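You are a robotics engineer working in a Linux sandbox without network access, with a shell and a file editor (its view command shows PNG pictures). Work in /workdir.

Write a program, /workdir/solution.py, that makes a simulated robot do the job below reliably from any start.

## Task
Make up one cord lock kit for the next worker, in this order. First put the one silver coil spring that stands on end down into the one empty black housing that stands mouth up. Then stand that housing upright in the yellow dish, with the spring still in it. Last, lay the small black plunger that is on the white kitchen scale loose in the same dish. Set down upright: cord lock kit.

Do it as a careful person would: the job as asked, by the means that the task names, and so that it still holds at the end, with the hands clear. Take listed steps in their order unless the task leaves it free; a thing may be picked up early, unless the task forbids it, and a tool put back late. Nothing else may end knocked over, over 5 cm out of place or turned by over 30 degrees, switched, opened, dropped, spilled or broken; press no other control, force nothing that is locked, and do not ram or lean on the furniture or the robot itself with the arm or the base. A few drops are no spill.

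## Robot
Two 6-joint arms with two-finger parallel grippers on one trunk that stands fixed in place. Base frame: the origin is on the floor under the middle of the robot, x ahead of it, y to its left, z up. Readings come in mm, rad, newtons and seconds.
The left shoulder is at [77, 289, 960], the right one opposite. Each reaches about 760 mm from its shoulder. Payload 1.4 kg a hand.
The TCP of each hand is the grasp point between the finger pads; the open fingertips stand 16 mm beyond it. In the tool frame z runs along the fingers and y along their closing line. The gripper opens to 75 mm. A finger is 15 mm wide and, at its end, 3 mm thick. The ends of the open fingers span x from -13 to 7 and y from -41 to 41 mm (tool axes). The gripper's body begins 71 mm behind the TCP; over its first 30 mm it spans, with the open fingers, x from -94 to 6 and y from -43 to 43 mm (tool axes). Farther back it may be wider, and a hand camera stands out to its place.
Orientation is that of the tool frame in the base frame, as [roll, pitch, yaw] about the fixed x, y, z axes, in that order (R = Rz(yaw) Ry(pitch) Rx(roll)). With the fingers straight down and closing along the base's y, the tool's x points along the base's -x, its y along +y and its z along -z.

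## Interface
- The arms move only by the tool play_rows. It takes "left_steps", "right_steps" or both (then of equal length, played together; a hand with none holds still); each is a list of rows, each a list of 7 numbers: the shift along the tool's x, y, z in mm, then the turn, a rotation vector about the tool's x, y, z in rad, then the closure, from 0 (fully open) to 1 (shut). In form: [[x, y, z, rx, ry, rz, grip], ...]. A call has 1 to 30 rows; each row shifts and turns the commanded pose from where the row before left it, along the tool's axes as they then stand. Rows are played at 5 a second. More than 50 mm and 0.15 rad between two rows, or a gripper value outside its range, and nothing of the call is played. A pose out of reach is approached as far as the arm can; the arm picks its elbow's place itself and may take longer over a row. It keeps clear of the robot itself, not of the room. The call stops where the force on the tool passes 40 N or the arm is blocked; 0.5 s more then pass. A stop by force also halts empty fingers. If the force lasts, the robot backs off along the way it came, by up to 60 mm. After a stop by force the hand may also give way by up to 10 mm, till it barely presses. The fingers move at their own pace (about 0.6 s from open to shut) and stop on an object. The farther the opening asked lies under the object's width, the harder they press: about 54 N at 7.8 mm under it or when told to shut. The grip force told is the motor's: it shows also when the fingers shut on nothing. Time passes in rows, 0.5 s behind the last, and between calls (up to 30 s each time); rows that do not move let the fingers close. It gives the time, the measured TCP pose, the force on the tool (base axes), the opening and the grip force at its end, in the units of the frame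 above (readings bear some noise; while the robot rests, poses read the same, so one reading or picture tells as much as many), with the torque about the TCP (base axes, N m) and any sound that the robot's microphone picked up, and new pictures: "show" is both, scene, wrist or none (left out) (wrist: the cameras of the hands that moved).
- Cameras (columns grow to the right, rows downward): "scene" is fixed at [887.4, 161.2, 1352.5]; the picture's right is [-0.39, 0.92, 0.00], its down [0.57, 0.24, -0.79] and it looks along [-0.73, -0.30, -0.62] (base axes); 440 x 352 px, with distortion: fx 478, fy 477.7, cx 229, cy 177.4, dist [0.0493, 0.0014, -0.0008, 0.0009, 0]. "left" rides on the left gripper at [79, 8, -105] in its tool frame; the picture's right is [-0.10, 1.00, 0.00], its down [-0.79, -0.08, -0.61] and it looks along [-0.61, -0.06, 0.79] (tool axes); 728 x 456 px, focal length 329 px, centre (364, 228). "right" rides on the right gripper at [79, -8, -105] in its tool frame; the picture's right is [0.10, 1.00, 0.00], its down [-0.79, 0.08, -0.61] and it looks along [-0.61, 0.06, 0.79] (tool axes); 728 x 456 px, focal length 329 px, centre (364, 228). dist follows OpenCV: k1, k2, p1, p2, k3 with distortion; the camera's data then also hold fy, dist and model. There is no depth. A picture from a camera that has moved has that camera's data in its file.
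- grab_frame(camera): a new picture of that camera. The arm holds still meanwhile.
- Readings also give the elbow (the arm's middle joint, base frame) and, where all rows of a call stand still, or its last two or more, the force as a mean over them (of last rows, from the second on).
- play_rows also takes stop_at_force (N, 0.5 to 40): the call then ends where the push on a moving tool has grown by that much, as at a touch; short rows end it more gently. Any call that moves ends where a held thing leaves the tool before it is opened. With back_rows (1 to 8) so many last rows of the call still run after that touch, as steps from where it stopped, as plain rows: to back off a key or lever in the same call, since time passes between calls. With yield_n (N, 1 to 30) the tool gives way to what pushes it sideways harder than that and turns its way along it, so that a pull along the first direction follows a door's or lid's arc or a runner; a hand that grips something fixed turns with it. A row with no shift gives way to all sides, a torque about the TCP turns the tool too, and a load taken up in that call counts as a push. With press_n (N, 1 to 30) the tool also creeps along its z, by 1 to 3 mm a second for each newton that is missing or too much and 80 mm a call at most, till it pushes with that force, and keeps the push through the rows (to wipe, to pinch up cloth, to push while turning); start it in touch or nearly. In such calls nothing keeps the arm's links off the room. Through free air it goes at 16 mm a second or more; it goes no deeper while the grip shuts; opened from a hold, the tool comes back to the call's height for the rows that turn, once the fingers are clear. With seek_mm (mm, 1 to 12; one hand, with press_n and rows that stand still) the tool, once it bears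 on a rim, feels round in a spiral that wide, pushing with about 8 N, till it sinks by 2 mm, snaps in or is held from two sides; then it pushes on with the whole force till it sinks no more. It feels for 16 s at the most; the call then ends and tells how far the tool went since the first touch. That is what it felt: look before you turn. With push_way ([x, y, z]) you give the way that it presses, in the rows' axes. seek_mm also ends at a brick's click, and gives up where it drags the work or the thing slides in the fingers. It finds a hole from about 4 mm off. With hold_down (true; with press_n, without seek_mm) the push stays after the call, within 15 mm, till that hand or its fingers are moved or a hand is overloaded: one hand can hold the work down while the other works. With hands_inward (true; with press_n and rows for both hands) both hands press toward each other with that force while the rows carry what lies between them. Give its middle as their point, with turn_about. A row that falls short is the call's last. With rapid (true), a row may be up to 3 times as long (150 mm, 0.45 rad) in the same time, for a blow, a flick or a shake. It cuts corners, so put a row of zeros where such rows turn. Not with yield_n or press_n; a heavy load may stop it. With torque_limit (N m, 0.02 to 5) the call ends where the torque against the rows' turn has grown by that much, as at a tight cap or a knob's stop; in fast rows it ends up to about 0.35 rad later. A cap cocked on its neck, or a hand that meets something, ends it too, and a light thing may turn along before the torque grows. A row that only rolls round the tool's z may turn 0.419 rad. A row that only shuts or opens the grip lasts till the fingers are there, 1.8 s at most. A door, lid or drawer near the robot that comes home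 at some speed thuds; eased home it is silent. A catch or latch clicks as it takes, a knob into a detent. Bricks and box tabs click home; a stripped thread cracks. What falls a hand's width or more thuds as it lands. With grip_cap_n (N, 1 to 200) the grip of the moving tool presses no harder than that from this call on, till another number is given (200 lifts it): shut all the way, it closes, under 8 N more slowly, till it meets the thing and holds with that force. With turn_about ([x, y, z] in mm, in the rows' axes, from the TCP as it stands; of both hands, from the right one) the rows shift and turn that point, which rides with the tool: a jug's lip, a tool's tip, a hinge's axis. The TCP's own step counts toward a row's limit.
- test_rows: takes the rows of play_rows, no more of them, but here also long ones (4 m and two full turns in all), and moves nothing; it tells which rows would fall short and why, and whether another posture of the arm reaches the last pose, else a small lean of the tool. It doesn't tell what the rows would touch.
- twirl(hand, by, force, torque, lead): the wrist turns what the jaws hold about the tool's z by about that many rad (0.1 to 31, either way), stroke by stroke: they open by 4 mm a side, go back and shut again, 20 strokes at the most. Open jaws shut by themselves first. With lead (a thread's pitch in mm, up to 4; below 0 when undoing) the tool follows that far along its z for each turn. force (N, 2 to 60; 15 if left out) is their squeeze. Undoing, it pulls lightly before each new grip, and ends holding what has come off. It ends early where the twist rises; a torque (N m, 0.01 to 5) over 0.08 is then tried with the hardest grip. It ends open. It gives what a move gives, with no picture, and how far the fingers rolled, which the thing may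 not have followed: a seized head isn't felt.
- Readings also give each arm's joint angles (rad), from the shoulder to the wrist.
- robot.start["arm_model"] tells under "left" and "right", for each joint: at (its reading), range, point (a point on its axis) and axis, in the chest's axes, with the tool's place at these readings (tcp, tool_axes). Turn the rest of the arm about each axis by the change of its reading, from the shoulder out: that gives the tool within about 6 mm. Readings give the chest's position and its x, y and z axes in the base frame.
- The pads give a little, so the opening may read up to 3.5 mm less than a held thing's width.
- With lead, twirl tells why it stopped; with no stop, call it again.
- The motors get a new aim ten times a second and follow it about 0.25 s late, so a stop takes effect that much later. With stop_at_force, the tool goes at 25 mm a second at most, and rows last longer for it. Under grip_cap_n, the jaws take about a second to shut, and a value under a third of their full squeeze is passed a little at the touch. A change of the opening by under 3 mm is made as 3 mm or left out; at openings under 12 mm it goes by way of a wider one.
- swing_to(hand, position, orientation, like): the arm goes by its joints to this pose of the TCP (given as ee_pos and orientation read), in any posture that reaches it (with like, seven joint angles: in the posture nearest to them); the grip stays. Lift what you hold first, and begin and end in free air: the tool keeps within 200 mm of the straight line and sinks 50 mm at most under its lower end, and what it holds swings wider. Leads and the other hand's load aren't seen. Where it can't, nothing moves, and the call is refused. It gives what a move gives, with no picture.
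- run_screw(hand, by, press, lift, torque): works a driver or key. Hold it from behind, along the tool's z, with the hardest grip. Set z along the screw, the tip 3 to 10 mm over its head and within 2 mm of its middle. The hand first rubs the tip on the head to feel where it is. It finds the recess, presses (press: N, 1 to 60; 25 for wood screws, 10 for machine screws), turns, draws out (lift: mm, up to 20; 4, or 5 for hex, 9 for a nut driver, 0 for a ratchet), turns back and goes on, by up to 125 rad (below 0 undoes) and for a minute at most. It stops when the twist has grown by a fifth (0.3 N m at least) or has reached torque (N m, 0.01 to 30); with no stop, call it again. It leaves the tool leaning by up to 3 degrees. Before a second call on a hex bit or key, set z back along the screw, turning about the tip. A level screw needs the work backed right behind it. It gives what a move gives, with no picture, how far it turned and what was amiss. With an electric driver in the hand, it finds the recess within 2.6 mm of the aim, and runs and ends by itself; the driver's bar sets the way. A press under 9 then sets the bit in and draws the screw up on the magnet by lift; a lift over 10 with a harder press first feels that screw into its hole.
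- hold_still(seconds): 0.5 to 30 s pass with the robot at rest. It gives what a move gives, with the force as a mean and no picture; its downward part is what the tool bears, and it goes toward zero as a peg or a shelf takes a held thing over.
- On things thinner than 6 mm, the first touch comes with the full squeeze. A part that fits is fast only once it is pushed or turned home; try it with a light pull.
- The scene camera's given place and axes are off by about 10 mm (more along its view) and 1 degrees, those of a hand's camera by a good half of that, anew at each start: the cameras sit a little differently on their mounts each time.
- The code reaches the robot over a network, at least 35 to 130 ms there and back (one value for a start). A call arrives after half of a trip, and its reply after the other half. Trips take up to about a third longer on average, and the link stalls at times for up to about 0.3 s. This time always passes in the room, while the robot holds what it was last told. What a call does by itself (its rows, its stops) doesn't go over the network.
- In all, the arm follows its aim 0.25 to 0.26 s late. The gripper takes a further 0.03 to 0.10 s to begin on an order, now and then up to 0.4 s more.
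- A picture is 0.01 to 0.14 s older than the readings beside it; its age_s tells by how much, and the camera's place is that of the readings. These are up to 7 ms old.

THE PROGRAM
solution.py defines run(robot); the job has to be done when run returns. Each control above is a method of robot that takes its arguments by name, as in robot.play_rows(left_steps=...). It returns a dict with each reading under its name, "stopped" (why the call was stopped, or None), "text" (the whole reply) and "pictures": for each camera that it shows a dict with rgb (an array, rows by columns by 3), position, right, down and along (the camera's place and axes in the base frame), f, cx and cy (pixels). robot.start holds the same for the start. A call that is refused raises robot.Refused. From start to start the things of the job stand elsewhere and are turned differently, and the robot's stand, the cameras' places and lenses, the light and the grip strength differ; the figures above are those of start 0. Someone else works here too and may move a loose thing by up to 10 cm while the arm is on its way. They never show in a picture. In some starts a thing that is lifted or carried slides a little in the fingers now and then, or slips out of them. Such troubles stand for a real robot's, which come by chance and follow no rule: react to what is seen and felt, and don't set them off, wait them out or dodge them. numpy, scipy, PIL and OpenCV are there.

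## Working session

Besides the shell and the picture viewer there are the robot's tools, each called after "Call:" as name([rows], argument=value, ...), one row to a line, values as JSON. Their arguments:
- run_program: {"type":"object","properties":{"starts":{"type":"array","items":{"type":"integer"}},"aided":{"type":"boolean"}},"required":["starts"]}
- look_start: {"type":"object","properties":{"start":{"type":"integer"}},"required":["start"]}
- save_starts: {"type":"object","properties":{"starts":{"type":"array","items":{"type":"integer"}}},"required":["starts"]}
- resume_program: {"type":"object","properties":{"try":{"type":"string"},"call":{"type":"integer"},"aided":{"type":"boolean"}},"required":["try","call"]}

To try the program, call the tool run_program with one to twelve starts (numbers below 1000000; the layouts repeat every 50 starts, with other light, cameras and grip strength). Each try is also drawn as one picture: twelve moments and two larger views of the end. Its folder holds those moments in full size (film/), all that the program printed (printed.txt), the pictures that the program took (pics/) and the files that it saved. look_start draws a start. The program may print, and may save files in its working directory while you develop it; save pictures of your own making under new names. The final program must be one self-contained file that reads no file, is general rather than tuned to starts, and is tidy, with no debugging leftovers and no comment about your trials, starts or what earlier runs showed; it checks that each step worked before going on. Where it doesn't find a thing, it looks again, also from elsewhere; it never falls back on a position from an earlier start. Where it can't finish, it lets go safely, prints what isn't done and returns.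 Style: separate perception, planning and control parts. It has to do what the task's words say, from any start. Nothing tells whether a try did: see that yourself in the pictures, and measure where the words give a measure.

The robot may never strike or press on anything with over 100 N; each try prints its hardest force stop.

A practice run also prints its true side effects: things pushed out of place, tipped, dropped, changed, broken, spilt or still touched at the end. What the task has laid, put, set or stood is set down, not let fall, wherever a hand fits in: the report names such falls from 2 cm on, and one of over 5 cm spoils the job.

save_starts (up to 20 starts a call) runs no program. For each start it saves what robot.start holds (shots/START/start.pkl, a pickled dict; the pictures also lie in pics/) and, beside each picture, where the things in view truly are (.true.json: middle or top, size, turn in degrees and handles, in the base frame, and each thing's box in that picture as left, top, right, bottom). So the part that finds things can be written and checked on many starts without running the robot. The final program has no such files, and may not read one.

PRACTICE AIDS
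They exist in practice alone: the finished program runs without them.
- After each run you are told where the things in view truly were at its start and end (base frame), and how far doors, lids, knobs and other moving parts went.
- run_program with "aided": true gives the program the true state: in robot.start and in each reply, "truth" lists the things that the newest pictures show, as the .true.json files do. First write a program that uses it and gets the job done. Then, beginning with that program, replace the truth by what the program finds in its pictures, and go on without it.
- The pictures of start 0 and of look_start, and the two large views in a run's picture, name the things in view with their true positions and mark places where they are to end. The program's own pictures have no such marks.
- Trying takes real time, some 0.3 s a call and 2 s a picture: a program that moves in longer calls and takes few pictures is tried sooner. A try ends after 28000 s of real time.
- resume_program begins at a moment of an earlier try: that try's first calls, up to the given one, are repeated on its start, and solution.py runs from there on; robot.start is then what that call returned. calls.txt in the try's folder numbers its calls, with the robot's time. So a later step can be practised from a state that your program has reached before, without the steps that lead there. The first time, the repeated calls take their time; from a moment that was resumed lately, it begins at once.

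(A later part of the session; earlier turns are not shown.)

```bash
cd /workdir; cat src/a_geom.py src/b_see.py
```

```text
"""Make up a cord lock kit: the spring into the housing, the housing into the dish, the plunger beside it.

The arms' readings are too rough for parts this small, so each arm is first calibrated by its
camera against the kitchen scale and its own fingers. Every later picture refines that
calibration together with the things' places. Lengths are in mm and angles in rad.
"""
import cv2
import numpy as np
from scipy.ndimage import map_coordinates
from scipy.spatial.transform import Rotation

# ---------------------------------------------------------------- geometry

UP = np.array([0.0, 0.0, 1.0])
HANDS = ("right", "left")
TIP, CAMERA = 16.0, np.array([79.0, 0.0, -105.0])


def unit(v):
    return v / np.linalg.norm(v, axis=-1, keepdims=True)


def turn(rotvec):
    return cv2.Rodrigues(np.asarray(rotvec, float))[0]


def rotvec(R):
    return Rotation.from_matrix(R).as_rotvec()


def wrap(angle, period=2 * np.pi):
    return (angle + period / 2) % period - period / 2


def heading(yaw):
    return np.array([np.cos(yaw), np.sin(yaw), 0.0])


def tool_axes(yaw, pitch=0.0):
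    """Fingers down, leaning forward by pitch toward the heading yaw; they close level."""
    return turn(yaw * UP) @ turn([0, -pitch, 0]) @ np.diag([-1.0, 1.0, -1.0])


class Kinematics:
    """The six moving joints of one arm."""

    JOINTS = [0, 1, 3, 4, 5, 6]
    STRAIGHT_ELBOW = 0.24
    LINK_KG = (0.0, 1.4, 1.0, 0.45, 0.4, 0.7)

    def __init__(self, start, hand):
        model = start["arm_model"][hand]
        self.at, self.range, self.point, axis = (
            np.array(model[key], float)[self.JOINTS] for key in ("at", "range", "point", "axis"))
        self.axis = unit(axis)
        self.tcp = np.array(model["tcp"], float)
        self.axes = Rotation.from_matrix(np.array(model["tool_axes"]).T).as_matrix()
        self.chest = np.array(start["chest position"], float)
        self.shoulder = self.chest + self.point[0]

    def chain(self, q):
        """The tool's pose, and each joint's axis and place."""
        R, t, axes, points = np.eye(3), self.chest, [], []
        for axis, point, change in zip(self.axis, self.point, q - self.at):
            axes.append(R @ axis)
            points.append(R @ point + t)
            R = R @ turn(axis * change)
            t = points[-1] - R @ point
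        return R @ self.tcp + t, R @ self.axes, np.array(axes), np.array(points)

    def forward(self, q):
        return self.chain(q)[:2]

    def jacobian(self, q):
        p, _, axes, points = self.chain(q)
        return np.vstack([np.cross(axes, p - points).T, axes.T])

    def gravity(self, q):
        """Rough torque of the arm's own weight at each joint, in N m."""
        p, _, axes, points = self.chain(q)
        middles = (points + np.vstack([points[1:], p])) / 2
        weights = -9.81e-3 * np.array(self.LINK_KG)[:, None] * UP
        return np.array([axes[j] @ np.cross(middles[j:] - points[j], weights[j:]).sum(0)
                         for j in range(6)])

    def inverse(self, p, R, q, margin=0.0, bend=0.0):
        """Joints nearest to the pose within the limits, and by how many mm they miss it."""
        low, high = self.range[:, 0] + margin, self.range[:, 1] - margin
        low[2] = self.STRAIGHT_ELBOW + bend
        weight = np.array([1, 1, 1, 150, 150, 150.0])
        q = np.clip(q, low, high)
        for _ in range(60):
            here, axes = self.forward(q)
            miss = np.r_[p - here, rotvec(R @ axes.T)] * weight
            J = self.jacobian(q) * weight[:, None]
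            push = J.T @ miss
            J[:, ((q <= low) & (push < 0)) | ((q >= high) & (push > 0))] = 0
            step = np.linalg.solve(J.T @ J + 4 * np.eye(6), J.T @ miss)
            if np.abs(step).max() < 1e-6:
                break
            q = np.clip(q + step * min(1, 0.3 / np.abs(step).max()), low, high)
        return q, np.linalg.norm(miss)

    def bearing(self, p):
        """The heading from the shoulder to a point."""
        return np.arctan2(p[1] - self.shoulder[1], p[0] - self.shoulder[0])

    def distance(self, p):
        return np.hypot(p[0] - self.shoulder[0], p[1] - self.shoulder[1])

    def posture(self, p, R, margin=0.1, bend=0.35):
        """Joints for the pose with room to spare, or None."""
        first = self.at[0] + self.axis[0, 2] * wrap(self.bearing(p) - self.bearing(self.chest + self.point[2]))
        q, miss = self.inverse(p, R, np.array([first, 0.6, 1.4, 0.8, 1.57, 0.0]), margin, bend)
        return q if miss < 0.2 and self.clears_body(p, R) else None

    def clears_body(self, p, R):
        """Whether the hand keeps off the arm's own column and the robot's stand."""
        tip, camera = p + TIP * R[:, 2], p + R @ CAMERA
        return self.distance(camera) > 100 and (tip[0] > 230 or tip[2] > 870) and (camera[0] > 207 or camera[2] > 870)


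# ---------------------------------------------------------------- perception: shapes

def ring(radius, z, count=32):
    angles = np.arange(count) * 2 * np.pi / count
    return np.c_[radius * np.cos(angles), radius * np.sin(angles), np.full(count, float(z))]


def box(x, y, z):
    return np.array(np.meshgrid(x, y, z)).reshape(3, -1).T


def plate(length, width, z, corner=0.0):
    """The edge of a level rectangle, its length along x, with round corners."""
    arc = ring(1.0, 0.0, 24) @ turn([0, 0, np.pi / 24]).T
    return arc * corner + np.sign(arc) * [length / 2 - corner, width / 2 - corner, 0] + z * UP


SCALE_SIZE, SCALE_TOP, SCALE_PANEL = (220.0, 170.0), 18.0, (86.0, 55.0)
DISH_RADIUS, DISH_RIM, DISH_FLOOR, DISH_WALL_LEAN = 60.0, 37.0, 7.0, 0.38
SPRING_WIDTH, SPRING_LENGTH = 6.0, 17.0
HOUSING_TOP, MOUTH_SIZE = 24.0, (11.0, 7.0)
PLUNGER_LENGTH, PLUNGER_WIDTH, PLUNGER_HEIGHT = 16.0, 11.0, 6.0

SHAPES = {
    "scale": np.vstack([plate(*SCALE_SIZE, z, 20.0) for z in (17.6, 12.3)]),
    "dish": np.vstack([ring(59.2, 36.3, 48), ring(50.3, 14.0, 48), ring(34.0, 0.0, 48)]),
    "spring": np.vstack([ring(SPRING_WIDTH / 2, z, 16) for z in (0.3, SPRING_LENGTH - 0.3)]),
    "housing": plate(*MOUTH_SIZE, HOUSING_TOP),
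    "plunger": np.vstack([plate(PLUNGER_LENGTH, PLUNGER_WIDTH, z, 1.0) for z in (0.2, PLUNGER_HEIGHT - 0.2)]
                         + [[[PLUNGER_LENGTH / 2 + 3, y, z] for y in (-1.5, 1.5) for z in (1.5, 4.5)]]),
}
HOUSING_BODY = np.vstack([plate(11.5, 10.0, 0.0, 2.5), plate(18.0, 11.5, 6.3, 3.5),
                          plate(17.5, 11.4, 19.3, 3.5), plate(13.6, 9.9, HOUSING_TOP, 2.4)])
# One finger in the tool frame; y counts outward from its pad.
FINGER_END = np.array([[6.0, 0.15, 16], [6.0, 2.83, 16], [-4.9, 0.15, 16],
                       [6.3, 6.2, -4], [6.3, 0.15, -4], [-22.4, 0.15, -4]])
FINGER_ROOT = np.array([[6.0, 31, -68], [6.0, 27, -45], [6.0, 0, -68], [-52.0, 0, -68]])


def finger(points, side, opening):
    return (points + [0, opening / 2, 0]) * [1, side, 1]


def lowest_tip(p, R, opening):
    corners = p + np.vstack([finger(FINGER_END[:3], side, opening) for side in (-1, 1)]) @ R.T
    return corners[corners[:, 2].argmin()]


# ---------------------------------------------------------------- perception: pictures

class Camera:
    def __init__(self, p, R, f, centre):
        self.p, self.R, self.f, self.centre = p, R, f, centre

    def project(self, X):
        c = (X - self.p) @ self.R
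        return self.centre + self.f * c[..., :2] / np.maximum(c[..., 2:], 1e-3)

    def ray(self, uv):
        xy = (np.asarray(uv) - self.centre) / self.f
        return unit(np.concatenate([xy, np.ones_like(xy[..., :1])], -1) @ self.R.T)

    def on_level(self, uv, z):
        ray = self.ray(uv)
        return self.p + ray * (z - self.p[2]) / np.minimum(ray[..., 2:], -1e-3)

    def pixels_per_mm(self, X):
        return self.f / max((X - self.p) @ self.R[:, 2], 1e-3)

    def slope(self, X, normals):
        """How far each point's image moves along its normal per mm that the point moves."""
        c = (X - self.p) @ self.R
        along = -(normals * c[:, :2]).sum(1) / c[:, 2]
        return (np.c_[normals, along] * self.f / c[:, 2:]) @ self.R.T


def sample(image, uv, outside=np.nan):
    """Image values at pixel coordinates, in which the first pixel's middle is (0.5, 0.5)."""
    return map_coordinates(image, [uv[..., 1] - 0.5, uv[..., 0] - 0.5], np.float32, order=1, cval=outside)


def blur(image, sigma):
    return cv2.GaussianBlur(image, (0, 0), sigma)


def disc(radius):
    size = 2 * int(round(radius)) + 1
    return cv2.getStructuringElement(cv2.MORPH_ELLIPSE, (size, size))


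def fill_hull(mask, uv, value=1):
    hull = cv2.convexHull(np.clip(uv, -2000, 2000).astype(np.float32))
    cv2.fillConvexPoly(mask, np.round((hull - 0.5) * 16).astype(np.int32), value, shift=4)


def outline(camera, points, count):
    """Points spread along the outline of a convex body, and its outward normals in the picture."""
    corners = points[cv2.convexHull(camera.project(points).astype(np.float32), returnPoints=False)[:, 0]]
    following = np.roll(corners, -1, 0)
    sides = camera.project(following) - camera.project(corners)
    lengths = np.linalg.norm(sides, axis=1)
    ends = np.cumsum(lengths)
    places = (np.arange(count) + 0.5) * ends[-1] / count
    k = np.searchsorted(ends, places)
    back = ((ends[k] - places) / lengths[k])[:, None]
    return following[k] + (corners[k] - following[k]) * back, unit(sides[k] @ [[0, -1], [1, 0]])


def snap(image, uv, normals, reach):
    """Where the image falls outward by the largest share near each point, and the size of that fall."""
    steps = np.arange(-reach - 2, reach + 2.01, 0.25)
    lines = uv[:, None] + normals[:, None] * steps[:, None]
    across = (normals @ [[0, 1], [-1, 0]])[:, None] * 0.7
    profile = sum(sample(image, lines + k * across) for k in (-1, 0, 1)) / 3
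    fall = np.nan_to_num(profile[:, :-4] - profile[:, 4:])
    steps = steps[2:-2]
    share = fall / (np.nan_to_num(profile[:, 2:-2]) + 15) * (np.abs(steps) <= reach)
    near = np.abs(steps - steps[share.argmax(1)][:, None]) <= 1.0
    peak = (fall * near).argmax(1)
    height = fall[np.arange(len(uv)), peak]
    weight = (np.abs(steps - steps[peak][:, None]) <= 1.25) * (np.clip(fall - 0.4 * height[:, None], 0, None) + 1e-9)
    return uv + normals * ((weight @ steps) / weight.sum(1))[:, None], height * np.isfinite(profile).all(1)


class Edges:
    """Points of a body's outline (in its own frame), and where a picture shows them."""

    def __init__(self, points, seen, normals, share, place, axes):
        self.points, self.seen, self.normals = points, seen, normals
        self.share, self.place, self.axes = share, place, axes
        self.roughness = 1.0

    @property
    def yaw(self):
        return np.arctan2(self.axes[1, 0], self.axes[0, 0])


def trace(camera, image, clear, shape, place, axes, freedom, reaches, contrast, count=48, keep=None, halo=0.0):
    """Move a convex shape until its outline lies on the image's edges; it is brighter inside.

    freedom is the expected shift (mm) and turn (rad); halo is how many pixels the shape spreads in the image.
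    """
    freedom, moved, swell = np.r_[freedom, 0.7], np.zeros(7), halo
    for reach in reaches:
        world, normals = outline(camera, place + shape @ axes.T, count)
        points = (world - place) @ axes
        wanted = np.ones(count, bool) if keep is None else keep(points)
        seen, fall = snap(image, camera.project(world) + swell * normals, normals, reach)
        wanted &= sample(clear, camera.project(world), 0) > 0.5
        good = wanted & (fall > contrast) & (sample(clear, seen, 0) > 0.5)
        if good.sum() < 6:
            return None
        points, seen, normals = points[good], seen[good], normals[good]
        for _ in range(4):
            world = place + points @ axes.T
            error = ((camera.project(world) - seen) * normals).sum(1) + swell
            slope = camera.slope(world, normals)
            J = np.c_[slope, np.cross(world - place, slope), np.ones(len(slope))] * freedom
            weight = 1 / (1 + (error / (0.25 * reach)) ** 2) / (0.3 * reach) ** 2
            step = -np.linalg.solve(J.T @ (J * weight[:, None]) + np.eye(7), J.T @ (weight * error) + moved)
            moved += step
            step *= freedom
            place, axes, swell = place + step[:3], turn(step[3:6]) @ axes, swell + step[6]
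    good = np.abs(error) < max(1.0, reach / 2)
    if good.sum() < 6:
        return None
    return Edges(points[good], (seen - halo * normals)[good], normals[good], good.sum() / wanted.sum(), place, axes)


class View:
    """One picture with its camera, and the part of it that the gripper leaves clear."""

    def __init__(self, picture):
        self.rgb = np.asarray(picture["rgb"], np.float32)
        self.f, self.centre = picture["f"], np.array([picture["cx"], picture["cy"]], float)
        if picture.get("dist") is not None:
            lens = np.array([[self.f, 0, self.centre[0]], [0, picture["fy"], self.centre[1]], [0, 0, 1]])
            self.rgb = cv2.undistort(self.rgb, lens, np.array(picture["dist"], float))
        axes = np.array([picture["right"], picture["down"], picture["along"]], float).T
        self.camera = Camera(np.array(picture["position"], float), Rotation.from_matrix(axes).as_matrix(),
                             self.f, self.centre)
        self.grey = self.rgb.mean(2)
        self.clear = np.ones_like(self.grey)

    def yellowness(self):
        red, green, blue = cv2.split(blur(self.rgb, 0.6))
        return (np.minimum(red, green) - blue - 0.6 * np.abs(red - green)) / (red + 40)

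    def plan(self, middle, half, step):
        """A square grid on the level of middle, its rows along x, and the grid's pixels."""
        ticks = np.arange(-half, half + step / 2, step)
        grid = middle + np.stack(np.meshgrid(ticks, ticks, [0.0], indexing="ij"), -1)[:, :, 0]
        return grid, self.camera.project(grid)

    def shows(self, X, margin=0):
        """Whether a point and margin pixels around it are in the picture and clear of the gripper."""
        around = self.camera.project(X) + margin * ring(1.0, 0, 8)[:, :2]
        return bool((sample(self.clear, around, 0) > 0.5).all())


class HandView(View):
    """A picture of a hand's camera, with the arm's state and what was found in it."""

    def __init__(self, picture, hand, opening):
        super().__init__(picture)
        self.hand, self.opening = hand, opening
        self.joints = self.torque = self.tool = self.tool_camera = None
        self.play = np.zeros(6)
        self.sightings, self.finger_edges, self.bears_beside = [], [], None

    def mask_gripper(self, margin):
        mask = np.zeros(self.grey.shape, np.uint8)
        for side in (-1, 1):
            for part in (FINGER_END, np.vstack([FINGER_END[3:], FINGER_ROOT])):
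                fill_hull(mask, self.tool_camera.project(finger(part, side, self.opening)))
        mask[int(self.tool_camera.project(FINGER_ROOT[2])[1]) - 8:] = 1
        self.clear = 1 - cv2.dilate(mask, disc(margin)).astype(np.float32)


def inside_plate(size, corner, yaw, half, step):
    """For each cell of a plan grid, its depth in mm inside a turned rounded rectangle."""
    ticks = np.arange(-half, half + step / 2, step)
    cells = np.stack(np.meshgrid(ticks, ticks, indexing="ij"), -1) @ turn(yaw * UP)[:2, :2]
    beyond = np.abs(cells) - np.array(size) / 2 + corner
    return corner - np.linalg.norm(np.maximum(beyond, 0), axis=-1) - np.minimum(beyond.max(-1), 0)


# ---------------------------------------------------------------- perception: the things

SLIDE = (20, 20, 1e-6, 1e-6, 1e-6, 1e-6)
SLIDE_AND_TURN = (20, 20, 1e-6, 1e-6, 1e-6, 0.3)
LOOSE = (30, 30, 15, 0.06, 0.06, 0.15)


def find_fingers(view, within):
    """The outlines of the fingers' ends where they stand against something white."""
    camera, found = view.tool_camera, []
    ground = cv2.dilate(view.grey, disc(6))
    lit = (ground > 0.6 * np.percentile(view.grey, 97)).astype(np.float32)
    shade = view.grey / (ground + 1)
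    white = np.where(lit > 0, shade, 0.3).astype(np.float32)
    for side in (-1, 1):
        shape = finger(FINGER_END, side, view.opening)
        column, row = camera.project(shape[0]).astype(int)
        mask = np.zeros(white.shape, np.uint8)
        fill_hull(mask, camera.project(shape))
        part = np.s_[row - 6:row + 20, column - 20:column + 21]
        inner, outer = mask[part], (cv2.dilate(mask, disc(4)) - mask)[part]
        scores = cv2.matchTemplate(white[row - 6 - within:row + 20 + within, column - 20 - within:column + 21 + within],
                                   (outer / outer.sum() - inner / inner.sum()).astype(np.float32), cv2.TM_CCORR)
        _, score, _, best = cv2.minMaxLoc(scores)
        if score < 0.35:
            continue
        shift = camera.R[:, :2] @ (np.array(best) - within) / camera.pixels_per_mm(shape[0])
        edges = trace(camera, 400 - 100 * shade, cv2.erode(lit, disc(2)), shape, shift, np.eye(3),
                      (3, 3, 3, 0.01, 0.01, 0.01), (3, 2, 2), 12, 140, lambda points: points[:, 2] > 2)
        if edges is not None and edges.share > 0.85 and len(edges.points) >= 35:
            found.append(edges)
    return found


def locate_scale(view, table, guess=None):
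    """Roughly where a white rounded rectangle of the scale's size lies: a score, and its place and yaw or None."""
    middle, half, yaws = np.array([500.0, 0.0]), 500, np.arange(0, np.pi, np.pi / 36)
    if guess is not None:
        middle, half, yaws = guess[:2], 260, [guess[2]]
    grid, uv = view.plan(np.r_[middle, table + SCALE_TOP], half, 5)
    known = sample(view.clear, uv, 0) > 0.5
    values = sample(view.rgb.min(2), uv, 0)
    if known.sum() < 500:
        return 0.0, None
    level = (np.percentile(values[known], 20) + np.percentile(values[known], 98)) / 2
    signs = (np.where(values > level, 1, -1) * known).astype(np.float32)
    best = (0.3, None)
    for yaw in yaws:
        depth = inside_plate(SCALE_SIZE, 20, yaw, 170, 5)
        inner, outer = (cv2.filter2D(signs, -1, (part / part.sum()).astype(np.float32), borderType=cv2.BORDER_CONSTANT)
                        for part in (depth > 0, (depth <= 0) & (depth > -25)))
        score = inner - np.maximum(outer + 0.6, 0)
        k = np.unravel_index(score.argmax(), score.shape)
        if score[k] > best[0]:
            best = (score[k], np.r_[grid[k][:2], yaw])
    return best


def along_scale_side(points):
    return (np.abs(points[:, :2]) < np.array(SCALE_SIZE) / 2 - 25).any(1)


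def trace_scale(view, table, pose):
    """The scale's outline, from a rough place and yaw."""
    white = view.rgb.min(2)
    place, axes = np.r_[pose[:2], table], turn(pose[2] * UP)
    unmarked = cv2.morphologyEx(white, cv2.MORPH_CLOSE, disc(8))
    for image, reaches, keep in ((unmarked, (24, 16, 10, 8), None), (white, (8, 6, 3, 2, 2), along_scale_side)):
        edges = trace(view.camera, image, view.clear, SHAPES["scale"], place, axes, LOOSE, reaches, 8, 170, keep)
        if edges is None:
            return None
        place, axes = edges.place, edges.axes
    return edges if edges.share > 0.88 and len(edges.points) >= 40 else None


def find_scale(view, table, pose):
    edges = trace_scale(view, table, pose)
    if edges is None:
        pose = locate_scale(view, table, pose)[1]
        edges = None if pose is None else trace_scale(view, table, pose)
    return edges


def find_dish(view, table, guess=None):
    """The outline of the dish: near a guessed place, or else round one of the yellow blobs."""
    yellow, places = view.yellowness(), [] if guess is None else [guess]
    mask = cv2.morphologyEx(((yellow > 0.2) & (view.clear > 0.5)).astype(np.uint8), cv2.MORPH_OPEN, disc(2))
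    _, _, stats, middles = cv2.connectedComponentsWithStats(mask)
    for k in 1 + np.argsort(-stats[1:, cv2.CC_STAT_AREA])[:3]:
        place = view.camera.on_level(middles[k], table + 25) - 25 * UP
        if stats[k, cv2.CC_STAT_AREA] > 0.3 * (DISH_RADIUS * view.camera.pixels_per_mm(place)) ** 2 > 60:
            places.append(place)
    for place in places:
        size = min(DISH_RADIUS * view.camera.pixels_per_mm(place), 160)
        edges = trace(view.camera, 100 + 100 * np.clip(yellow, -0.05, 0.3), view.clear, SHAPES["dish"], place, np.eye(3),
                      (30, 30, 4, 0.01, 0.01, 1e-6), (0.5 * size, 0.3 * size, 12, 6, 4, 4), 4, 90,
                      lambda points: points[:, 2] > 10, 1.8)
        if edges is not None and edges.share > 0.65 and len(edges.points) >= 27:
            return edges
    return None
```

```bash
cd /workdir; cat src/b2_things.py src/c_world.py
```

```text
def spots(view, table, bright):
    """Places of small bright or dark things that stand alone on the table, likeliest first."""
    step, height = 2.0, SPRING_LENGTH / 2 if bright else HOUSING_TOP * 0.7
    grid, uv = view.plan(np.array([450.0, 0.0, table + height]), 450, step)
    known = (sample(view.clear, uv, 0) > 0.5) & ((grid - view.camera.p) @ view.camera.R[:, 2] > 30)
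    sharpness = view.camera.f / np.linalg.norm(grid - view.camera.p, axis=-1) ** 2 * (view.camera.p[2] - table)
    known &= sharpness > 0.25
    values = np.log(sample(blur(view.rgb.min(2) if bright else view.rgb.max(2), 0.6), uv, 0) + 8)
    ground = cv2.medianBlur((45 * values).astype(np.uint8), 31).astype(np.float32) / 45
    excess = (values - ground) * known
    strength = blur(excess if bright else -excess, (2.0 if bright else 3.5) / step)
    peaks = (strength == cv2.dilate(strength, disc(15 / step))) & (strength > 0.12) & known
    found = []
    for k in zip(*np.nonzero(peaks)):
        place = grid[k] - height * UP
        score = min(strength[k], prominence(view, place, bright))
        if score > 0.25:
            found.append((score, place))
    return sorted(found, key=lambda spot: -spot[0])


def looks_like_table(log_colour):
    return log_colour.max() < np.log(190) and np.ptp(log_colour) < 0.45


def prominence(view, place, bright):
    """By how much a small thing is brighter, or darker, than all of the table round it."""
    radius, height = (9, SPRING_LENGTH) if bright else (20, HOUSING_TOP)
    points, normals = outline(view.camera, place + np.vstack([ring(radius, 0, 16), ring(radius, height, 16)]), 32)
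    gaps = np.array([1.0, 3.0, 6.0])[:, None, None] * max(view.camera.pixels_per_mm(place), 0.7)
    around = view.camera.project(points) + gaps * normals
    clear = sample(view.clear, around)
    if np.isnan(clear).mean() > 0.05 or (clear > 0.5).mean() < 0.6:
        return 0.0
    own = view.camera.project(place + np.vstack([ring(radius / 5, z * height, 8) for z in (0.3, 0.5, 0.7)]))
    own, around = (np.log(np.stack([sample(view.rgb[..., c], uv, 0) for c in range(3)], -1) + 8)
                   for uv in (own, around[clear > 0.5]))
    ground = np.median(around, 0)
    if not looks_like_table(ground):
        return 0.0
    own, around = (colours.min(1) if bright else -colours.max(1) for colours in (own, around))
    return np.percentile(own, 65) - 2 * np.percentile(around, 90) + np.median(around)


def is_bare(view, place, radius=30.0):
    """Whether the view shows nothing but plain table round a place."""
    grid, uv = view.plan(place, radius + 10, 1.0)
    inside, around = (np.linalg.norm(grid - place, axis=-1) < radius + more for more in (0, 10))
    if not (sample(view.clear, uv[around], 0) > 0.5).all():
        return False
    colours = np.log(np.stack([sample(channel, uv, 0) for channel in cv2.split(view.rgb)], -1) + 8)
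    colours[~around] = np.median(colours[inside], 0)
    ground = np.median(colours[inside], 0)
    return looks_like_table(ground) and np.abs(blur(colours, 1.5) - blur(colours, 6.0))[inside].max() < 0.2


def window(middle, half, zoom=4):
    """The pixel coordinates of a finely sampled square of the picture."""
    ticks = np.arange(-half, half, 1 / zoom)
    return middle + np.stack(np.meshgrid(ticks, ticks), -1)


def nearest_blob(mask, uv, middle, bridge):
    """The pixels of the blob nearest to middle; gaps up to bridge samples wide don't split it."""
    if not mask.any():
        return None
    _, labels = cv2.connectedComponents(cv2.dilate(mask.astype(np.uint8), disc(bridge / 2)))
    labels = labels * mask
    areas = np.bincount(labels.ravel())
    areas[0] = 0
    distance = np.where(areas[labels] > 0.3 * areas.max(), np.linalg.norm(uv - middle, axis=-1), np.inf)
    return uv[labels == labels.flat[distance.argmin()]]


def enclose(camera, pixels, shape, place, axes, freedom, clear=None, halo=0.0):
    """Move a convex shape until it just encloses the pixels: by how many mm it misses, and its outline."""
    normals = ring(1.0, 0, 24)[:, :2]
    seen = pixels[(pixels @ normals.T).argmax(0)]
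    if clear is not None:
        free = sample(clear, seen + 1.5 * normals, 0) > 0.5
        if free.sum() < 18:
            return np.inf, None
        normals, seen = normals[free], seen[free]
    freedom, moved = np.r_[freedom, 0.7], np.zeros(7)
    swell = halo
    for _ in range(8):
        points = shape[(camera.project(place + shape @ axes.T) @ normals.T).argmax(0)]
        world = place + points @ axes.T
        error = ((camera.project(world) - seen) * normals).sum(1) + swell
        slope = camera.slope(world, normals)
        J = np.c_[slope, np.cross(world - place, slope), np.ones(len(slope))] * freedom
        step = -np.linalg.solve(J.T @ J + np.eye(7), J.T @ error + moved)
        moved += step
        step *= freedom
        place, axes, swell = place + step[:3], turn(step[3:6]) @ axes, swell + step[6]
    miss = np.sqrt(np.mean(error ** 2) + 0.25 * (swell - halo) ** 2) / camera.pixels_per_mm(place)
    return miss, Edges(points, seen, normals, 1.0, place, axes)


def glints(view, middle, half, pixels_per_mm):
    """The cluster of thin bright marks nearest to middle, which is how coiled wire shows."""
    uv = window(middle, half)
    marks = sample(cv2.morphologyEx(view.rgb.min(2), cv2.MORPH_TOPHAT, disc(max(2 * pixels_per_mm, 3))), uv, 0)
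    ground, top = np.median(marks), np.percentile(marks, 99.3)
    if top < 3 * ground + 15:
        return None
    return nearest_blob(marks > ground + 0.35 * (top - ground), uv, middle, 10 * pixels_per_mm)


def find_spring(view, place):
    """The outline of a spring that stands near a place."""
    camera, middle = view.camera, place + SPRING_LENGTH / 2 * UP
    size = camera.pixels_per_mm(middle)
    pixels = glints(view, camera.project(middle), 20 * size, size)
    if pixels is None:
        return None
    place = camera.on_level(pixels.mean(0), middle[2]) - SPRING_LENGTH / 2 * UP
    miss, edges = enclose(camera, pixels, SHAPES["spring"], place, np.eye(3), SLIDE, view.clear)
    view.dbg = miss
    return edges if miss < 0.6 + 0.5 / size else None


def find_held_foot(view, foot, axes):
    """Where in the tool frame a held spring's foot is, by its end against a smooth ground; else where it was."""
    camera, steps = view.tool_camera, np.arange(-14, 11.1, 0.25)
    points, normals = outline(camera, foot + SHAPES["spring"] @ axes.T, 80)
    way = unit(camera.project(foot) - camera.project(foot + axes[:, 2]))
    lines = camera.project(points[normals @ way > 0.55])[:, None] + steps[:, None] * way
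    values = np.log(sample(blur(view.grey, 0.5), lines, 0) + 8)
    marks = np.clip(np.abs(values[:, :-8] - values[:, 8:]) / 0.15, 0, 1).mean(0)
    score, end = max((marks[k - 8:k].mean() - (marks[k:k + 8].mean() + marks[k:].max()) / 2, steps[k] - 0.8)
                     for k in range(8, len(marks) - 12))
    view.dbg = (end, score)
    return foot + [end / camera.pixels_per_mm(foot), 0, 0] if score > 0.28 else foot


def edge_field(view, middle, half, zoom):
    """The direction of the colour edges in a window, as vectors of twice their angle, at most 1 long."""
    uv = window(middle, half, zoom)
    patch = np.stack([sample(channel, uv, 0) for channel in cv2.split(np.log(blur(view.rgb, 0.5) + 12))], -1)
    known = sample(cv2.erode(view.clear, disc(1)), uv, 0) > 0.5
    dx, dy = cv2.Sobel(patch, -1, 1, 0), cv2.Sobel(patch, -1, 0, 1)
    xx, yy, xy = (blur((a * b).sum(2), 0.5 * zoom) * known for a, b in ((dx, dx), (dy, dy), (dx, dy)))
    grain = np.median((xx + yy)[known]) if known.any() else 0.0
    return (np.stack([xx - yy, 2 * xy], -1) / (xx + yy + 4 * grain + 1e-6)[..., None]).astype(np.float32)


def match_housing(view, place, yaws, within, zoom=2):
    """The score, mouth's pixel and yaw at which the outlines of a housing and its mouth lie best along edges."""
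    camera, top = view.camera, place + HOUSING_TOP * UP
    middle, size = camera.project((place + top) / 2), camera.pixels_per_mm(top)
    half, reach = int(20 * size) + 2, int(within * size) + 1
    field, best = edge_field(view, middle, half + reach, zoom), (0.0, middle, 0.0)
    for yaw in yaws:
        score = 1.0
        for shape, count in ((HOUSING_BODY, 80), (SHAPES["housing"], 40)):
            points, normals = outline(camera, place + shape @ turn(yaw * UP).T, count)
            columns, rows = np.clip(np.round((camera.project(points) - middle + half) * zoom), 0, 2 * half * zoom - 1).T
            pattern = np.zeros((2 * half * zoom, 2 * half * zoom, 2), np.float32)
            nx, ny = normals.T
            np.add.at(pattern, (rows.astype(int), columns.astype(int)), np.c_[nx * nx - ny * ny, 2 * nx * ny] / count)
            score = score * np.sqrt(np.maximum(cv2.matchTemplate(field, pattern, cv2.TM_CCORR), 0))
        _, peak, _, at = cv2.minMaxLoc(score)
        if peak > best[0]:
            best = peak, camera.project(top) + np.array(at) / zoom - reach, yaw
    return best


def find_housing(view, place):
    """The edge of the mouth of a housing that stands near a place; it is rough if the spring glints in it."""
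    yaw = 0.0
    for turns, within, zoom, least in ((np.arange(0, 180, 10), 14, 2, 0.25), (np.arange(-8, 9, 2), 2, 3, 0.42)):
        score, pixel, yaw = match_housing(view, place, yaw + np.radians(turns), within, zoom)
        view.dbg = score
        if score < least:
            return None
        place = view.camera.on_level(pixel, place[2] + HOUSING_TOP) - HOUSING_TOP * UP
    edges = trace_mouth(view, place, yaw, view.clear) if glint_in_mouth(view, place, yaw) < 1.2 else None
    return edges or rough_mouth(view, place, yaw)


def track_housing(view, place, yaw):
    """Find a housing of known place and yaw again in a view too flat to tell its distance."""
    score, pixel, _ = match_housing(view, place, [yaw], 9, 3)
    view.dbg = score
    top = place + HOUSING_TOP * UP
    shift = view.camera.R[:, :2] @ (pixel - view.camera.project(top)) / view.camera.pixels_per_mm(top)
    return rough_mouth(view, place + shift, yaw) if score > 0.42 else None


def rough_mouth(view, place, yaw):
    axes = turn(yaw * UP)
    points, normals = outline(view.camera, place + SHAPES["housing"] @ axes.T, 24)
    edges = Edges((points - place) @ axes, view.camera.project(points), normals, 1.0, place, axes)
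    edges.roughness = 3.0
    return edges


def trace_mouth(view, place, yaw, clear):
    reach = max(1.0, 0.7 * view.camera.pixels_per_mm(place))
    edges = trace(view.camera, 1000 - view.grey, clear, SHAPES["housing"], place, turn(yaw * UP),
                  SLIDE_AND_TURN, (reach, reach, 1.0), 3, 44, along_mouth_side)
    return edges if edges is not None and edges.share > 0.7 else None


def along_mouth_side(points):
    return (np.abs(points[:, :2]) < np.array(MOUTH_SIZE) / 2 - 1).any(1)


def find_upright(view, name, place, within, possible):
    """The spring or the housing: at a place, or else at a likely spot within some mm of it, where that is possible."""
    def places():
        if view.shows(place + 15 * UP):
            yield place
        yield from [spot for _, spot in spots(view, place[2], name == "spring")
                    if np.linalg.norm(spot - place) < within and possible(spot)][:4]

    finds = ((find_spring if name == "spring" else find_housing)(view, spot) for spot in places())
    return next((edges for edges in finds if edges is not None and possible(edges.place)), None)


def dark_marks(view, place, within, avoid):
    """Places of the plunger-sized dark marks near a place, strongest first, but none near those to avoid."""
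    step, lift = 1.5, PLUNGER_HEIGHT / 2 * UP
    grid, uv = view.plan(place + lift, within + 20, step)
    values = np.log(sample(view.rgb.max(2), uv, 0) + 8)
    strength = blur(cv2.morphologyEx(values, cv2.MORPH_BLACKHAT, disc(13 / step)), 3.5 / step)
    peaks = (strength == cv2.dilate(strength, disc(9 / step))) & (strength > 0.2) & (sample(view.clear, uv, 0) > 0.5)
    peaks &= np.linalg.norm(grid - place - lift, axis=-1) < within
    for point in avoid:
        peaks &= np.linalg.norm(grid - view.camera.on_level(view.camera.project(point), grid[0, 0, 2]), axis=-1) > 13
    return grid[peaks][np.argsort(-strength[peaks])] - lift


def find_plunger(view, place, within, avoid):
    """The dark mark at a place, or else within some mm of it, that best has the plunger's outline."""
    marks = dark_marks(view, place, within, avoid)
    fits = [outline_plunger(view, mark) for mark in [m for m in marks if np.linalg.norm(m - place) < 12] or marks[:4]]
    miss, edges = min(fits, key=lambda fit: fit[0], default=(np.inf, None))
    view.dbg = miss
    return edges if miss < 0.8 else None


def outline_plunger(view, place):
    """By how many mm a plunger lying near a place misses the sharp edges or the dark patch there, and its outline."""
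    camera = view.camera
    middle, size = camera.project(place + PLUNGER_HEIGHT / 2 * UP), camera.pixels_per_mm(place)
    uv = window(middle, 16 * size)
    smooth, grey = blur(view.grey, 0.7), sample(view.grey + 255 * (1 - view.clear), uv, 255)
    steepness = sample(np.hypot(cv2.Sobel(smooth, -1, 1, 0), cv2.Sobel(smooth, -1, 0, 1)) * view.clear, uv, 0)
    own, ground = np.percentile(grey[np.linalg.norm(uv - middle, axis=-1) < 4 * size], 70), np.median(grey)

    def sharp(share):
        return nearest_blob(steepness > share * np.percentile(steepness, 99.5), uv, middle, 8 * size), 1.2

    def dark(share):
        mask = (grey < own + share * (ground - own)).astype(np.uint8)
        return nearest_blob(cv2.morphologyEx(mask, cv2.MORPH_OPEN, disc(2.8 * size)) > 0, uv, middle, 2), -0.3

    fits = [(np.inf, None)]
    for pixels, halo in (sharp(0.5), dark(0.27), dark(0.16), sharp(0.2)):
        if pixels is not None and min(miss for miss, _ in fits) > 0.55:
            fits += [enclose(camera, pixels, SHAPES["plunger"], place, turn(yaw * UP), (20, 20, 1e-6, 1e-6, 1e-6, 1.0),
                             view.clear, halo) for yaw in np.arange(8) * np.pi / 4]
    return min(fits, key=lambda fit: fit[0])


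def glint_in_mouth(view, place, yaw):
    """How much brighter than the housing's rim the brightest part of its inside is, as a ratio."""
    grid, uv = view.plan(place + HOUSING_TOP * UP, 9, 0.25)
    values = sample(view.rgb.min(2), uv, 0)
    beyond = (np.abs((grid - place) @ turn(yaw * UP))[..., :2] - np.array(MOUTH_SIZE) / 2).max(-1)
    return np.percentile(values[beyond < -0.3], 96) / (np.median(values[(beyond > 0.2) & (beyond < 1.4)]) + 3)


# ---------------------------------------------------------------- perception: calibration

class Thing:
    """A thing for as long as it stays in one place; level is its foot's height over the table.

    Its pose is x, y, yaw and by how much higher its ground is for the hand that has felt it.
    """

    def __init__(self, name, place, yaw, level):
        self.name, self.pose, self.level = name, np.array([place[0], place[1], yaw, 0.0]), level
        self.seen, self.seen_by, self.felt_by = 0, None, None


class World:
    """Fits the arms' errors and the things' places to all pictures together.

    An arm's errors are its joints' offsets, their sag under load, the shift and turn of the
    camera on its mount and how far bright things bleed in its pictures. Each picture also
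    has the play that the joints had at that moment.
    """

    OFFSET, SAG, SHIFT, SPIN, BLEED = slice(0, 6), slice(6, 12), slice(12, 15), slice(15, 18), 18
    ARM_SPREAD = np.r_[[0.03] * 6, [1e-6, 0.002, 0.004, 0.02, 0.02, 1e-6], [5.0] * 3, [0.008] * 3, 0.5]
    PLAY_SPREAD = np.array([0.0025, 0.001, 0.001, 0.0015, 0.002, 0.002])
    TABLE, TABLE_SPREAD, TOUCH_SPREAD = 750.0, 3.0, 0.2
    PIXEL_SPREAD = {"scale": 0.25, "dish": 1.0, "spring": 0.35, "housing": 0.2, "plunger": 0.5}

    def __init__(self, start):
        self.kinematics = {hand: Kinematics(start, hand) for hand in HANDS}
        self.errors = {hand: np.zeros(19) for hand in HANDS}
        self.mounts = {}
        for hand, kinematics in self.kinematics.items():
            p, R = kinematics.forward(kinematics.at)
            camera = View(start["pictures"][hand]).camera
            self.mounts[hand] = R.T @ (camera.p - p), R.T @ camera.R
        self.table = self.TABLE
        self.views, self.things, self.alarms = [], {}, 0

    def view(self, hand, reply, play=0.0):
        """The view that a reply holds, placed by the calibration so far."""
        view, kinematics = HandView(reply["pictures"][hand], hand, reply[hand + "_width"]), self.kinematics[hand]
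        R = view.camera.R @ self.mounts[hand][1].T
        read = np.array(reply[hand + "_joint angles"])[Kinematics.JOINTS]
        view.joints = kinematics.inverse(view.camera.p - R @ self.mounts[hand][0], R, read, -0.1, -0.1)[0]
        view.torque, view.play = kinematics.gravity(view.joints), np.zeros(6) + play
        self.place_view(view)
        view.mask_gripper(5 if any(v.finger_edges for v in self.views if v.hand == hand) else 20)
        return view

    def joint_errors(self, hand, torque):
        return self.errors[hand][self.OFFSET] + self.errors[hand][self.SAG] * torque

    def place_view(self, view):
        errors, (shift, axes) = self.errors[view.hand], self.mounts[view.hand]
        q = view.joints + self.joint_errors(view.hand, view.torque) + view.play
        p, R, joint_axes, joint_points = self.kinematics[view.hand].chain(q)
        shift, axes = shift + errors[self.SHIFT], turn(errors[self.SPIN]) @ axes
        view.tool = p, R
        view.tool_camera = Camera(shift, axes, view.f, view.centre)
        view.camera = Camera(p + R @ shift, R @ axes, view.f, view.centre)
        return joint_axes, joint_points

    def place(self, thing):
        return np.r_[thing.pose[:2], self.table + thing.level + thing.pose[3]]

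    def support(self, place):
        """The name of what a small thing at a place rests on, and that one's height over the table."""
        dish, scale = self.things.get("dish"), self.things.get("scale")
        if dish and np.linalg.norm(place[:2] - dish.pose[:2]) < DISH_RADIUS - 12:
            return "dish", DISH_FLOOR
        if scale and (2 * np.abs((place - self.place(scale)) @ turn(scale.pose[2] * UP))[:2] < SCALE_SIZE).all():
            return "scale", SCALE_TOP
        return "table", 0.0

    def off_scale(self, place):
        return self.support(place)[0] != "scale"

    def dark_things(self):
        """Places of what could be taken for the plunger: the housing, and the panel at either end of the scale."""
        scale = self.things["scale"]
        panels = box([-SCALE_PANEL[0], SCALE_PANEL[0]], np.linspace(-1, 1, 9) * SCALE_PANEL[1], [SCALE_TOP])
        places = list(self.place(scale) + panels @ turn(scale.pose[2] * UP).T)
        if "housing" in self.things:
            places += [self.place(self.things["housing"]) + z * UP for z in (4, 12, 20)]
        return places

    def expect(self, name, place, yaw=0.0):
        """Take a thing to be at a place where it has not been seen yet."""
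        last = self.things.get(name)
        thing = self.things[name] = Thing(name, place, yaw, 0.0 if name in ("scale", "dish") else self.support(place)[1])
        if last and last.felt_by and np.linalg.norm(place[:2] - last.pose[:2]) < 20:
            thing.pose[3], thing.felt_by = last.pose[3], last.felt_by

    def tolerance(self, view, thing, place):
        """How far from its place a thing may show without having moved.

        That is more from afar and from a new posture, the more so the more often things have seemed to move.
        """
        if thing.name == "scale" and thing.seen < 2:
            return 80.0
        sight = view.camera.p - place
        known = [v.joints for v in self.views if v.hand == view.hand and thing in dict(v.sightings)]
        novelty = min((np.linalg.norm((view.joints - q)[:5]) for q in known), default=0.0)
        return (4 + 0.03 * np.linalg.norm(sight) + 4 * (1 + self.alarms) * novelty) / max(unit(sight)[2], 0.5)

    def note(self, view, name, edges):
        """Take in a sighting. One that is too far from the last place to be an error starts a new place."""
        if name in self.things and self.things[name].felt_by not in (None, view.hand):
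            del self.things[name]
        thing = self.things.get(name)
        if (thing is None or not thing.seen
                or np.linalg.norm(edges.place[:2] - thing.pose[:2]) > self.tolerance(view, thing, edges.place)
                or name not in ("spring", "dish") and abs(wrap(edges.yaw - thing.pose[2], np.pi)) > 0.25):
            self.expect(name, edges.place, edges.yaw)
            thing = self.things[name]
        if name in ("spring", "dish"):
            edges.points = edges.points @ turn(edges.yaw * UP).T
            thing.pose[2] = 0.0
        elif abs(wrap(edges.yaw - thing.pose[2])) > np.pi / 2:
            edges.points = edges.points * [-1, -1, 1]
        thing.seen, thing.seen_by = thing.seen + 1, view.hand
        view.sightings.append((thing, edges))

    def equations(self, view, columns, size):
        """The view's weighted pixel errors, and their slopes by the unknowns and by its play."""
        joint_axes, joint_points = self.place_view(view)
        arm, bleed = columns[view.hand], self.errors[view.hand][self.BLEED]
        errors, slopes = [], []
        for thing, edges in [(None, edges) for edges in view.finger_edges] + view.sightings:
            J = np.zeros((len(edges.points), size + 6))
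            own = J[:, arm:arm + 19]
            if thing is None:
                camera, R, X, spread = view.tool_camera, np.eye(3), edges.points, 0.15
            else:
                camera, R, spread = view.camera, view.tool[1], self.PIXEL_SPREAD[thing.name] * edges.roughness
                arms = edges.points @ turn(thing.pose[2] * UP).T
                X = self.place(thing) + arms
            error = ((camera.project(X) - edges.seen) * edges.normals).sum(1)
            slope = camera.slope(X, edges.normals)
            own[:, self.SHIFT] = -slope @ R
            own[:, self.SPIN] = -np.cross(X - camera.p, slope) @ R
            if thing is not None:
                by_joint = -np.einsum("njk,nk->nj", np.cross(joint_axes, X[:, None] - joint_points), slope)
                own[:, self.OFFSET], own[:, self.SAG], J[:, size:] = by_joint, by_joint * view.torque, by_joint
                J[:, 0] = J[:, columns[thing] + 3] = slope[:, 2]
                J[:, columns[thing]:columns[thing] + 2] = slope[:, :2]
                if thing.name not in ("spring", "dish"):
                    J[:, columns[thing] + 2] = np.cross(arms, slope)[:, 2]
            if thing is None or thing.name == "scale":
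                own[:, self.BLEED] = -1 if thing is None else 1
                error = error + bleed * own[:, self.BLEED]
            elif thing.name != "dish":
                error, J = error - error.mean(), J - J.mean(0)
            weight = 1 / (spread * np.sqrt(len(error) / 4)) / np.sqrt(1 + np.mean(error ** 2) / (4 * spread + 1) ** 2)
            errors.append(error * weight)
            slopes.append(J * weight)
        if view.bears_beside:
            tip, J = lowest_tip(*view.tool, view.opening), np.zeros((1, size + 6))
            own, by_joint = J[:, arm:arm + 19], np.cross(joint_axes, tip - joint_points)[:, 2]
            own[:, self.OFFSET], own[:, self.SAG], J[:, size:] = by_joint, by_joint * view.torque, by_joint
            J[:, 0] = J[:, columns[view.bears_beside] + 3] = -1
            errors.append([(tip - self.place(view.bears_beside))[2] / self.TOUCH_SPREAD])
            slopes.append(J / self.TOUCH_SPREAD)
        return np.concatenate(errors), np.vstack(slopes)

    def adjust(self, view, rounds=3):
        """Add a view and fit everything anew."""
        if view.sightings or view.finger_edges or view.bears_beside:
            self.views.append(view)
        for earlier in self.views[:-1]:
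            earlier.rgb = earlier.grey = earlier.clear = None
        things = list({thing: None for v in self.views for thing, _ in v.sightings})
        columns = {hand: 1 + 19 * k for k, hand in enumerate(HANDS)}
        columns.update({thing: 39 + 4 * k for k, thing in enumerate(things)})
        size = 39 + 4 * len(things)
        felt = [v.bears_beside for v in self.views]
        spreads = [[1e3, 1e3, 3, 10 if thing in felt else 1e-3] for thing in things]
        firmness = 1 / np.concatenate([[self.TABLE_SPREAD], self.ARM_SPREAD, self.ARM_SPREAD, *spreads]) ** 2
        for _ in range(rounds):
            now = np.concatenate([[self.table - self.TABLE], *self.errors.values(), np.zeros(size - 39)])
            H, g, plays = np.diag(firmness), firmness * now, []
            for v in self.views:
                error, J = self.equations(v, columns, size)
                shared, own = J[:, :size], J[:, size:]
                inverse = np.linalg.inv(own.T @ own + np.diag(self.PLAY_SPREAD ** -2))
                link, pull = shared.T @ own, own.T @ error + v.play / self.PLAY_SPREAD ** 2
                H += shared.T @ shared - link @ inverse @ link.T
                g += shared.T @ error - link @ inverse @ pull
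                plays.append((inverse, link, pull))
            step = -np.linalg.solve(H, g)
            self.table += step[0]
            for hand in HANDS:
                self.errors[hand] += step[columns[hand]:columns[hand] + 19]
            for thing in things:
                thing.pose += step[columns[thing]:columns[thing] + 4]
            for v, (inverse, link, pull) in zip(self.views, plays):
                v.play -= inverse @ (pull + link.T @ step)
        self.place_view(view)
```

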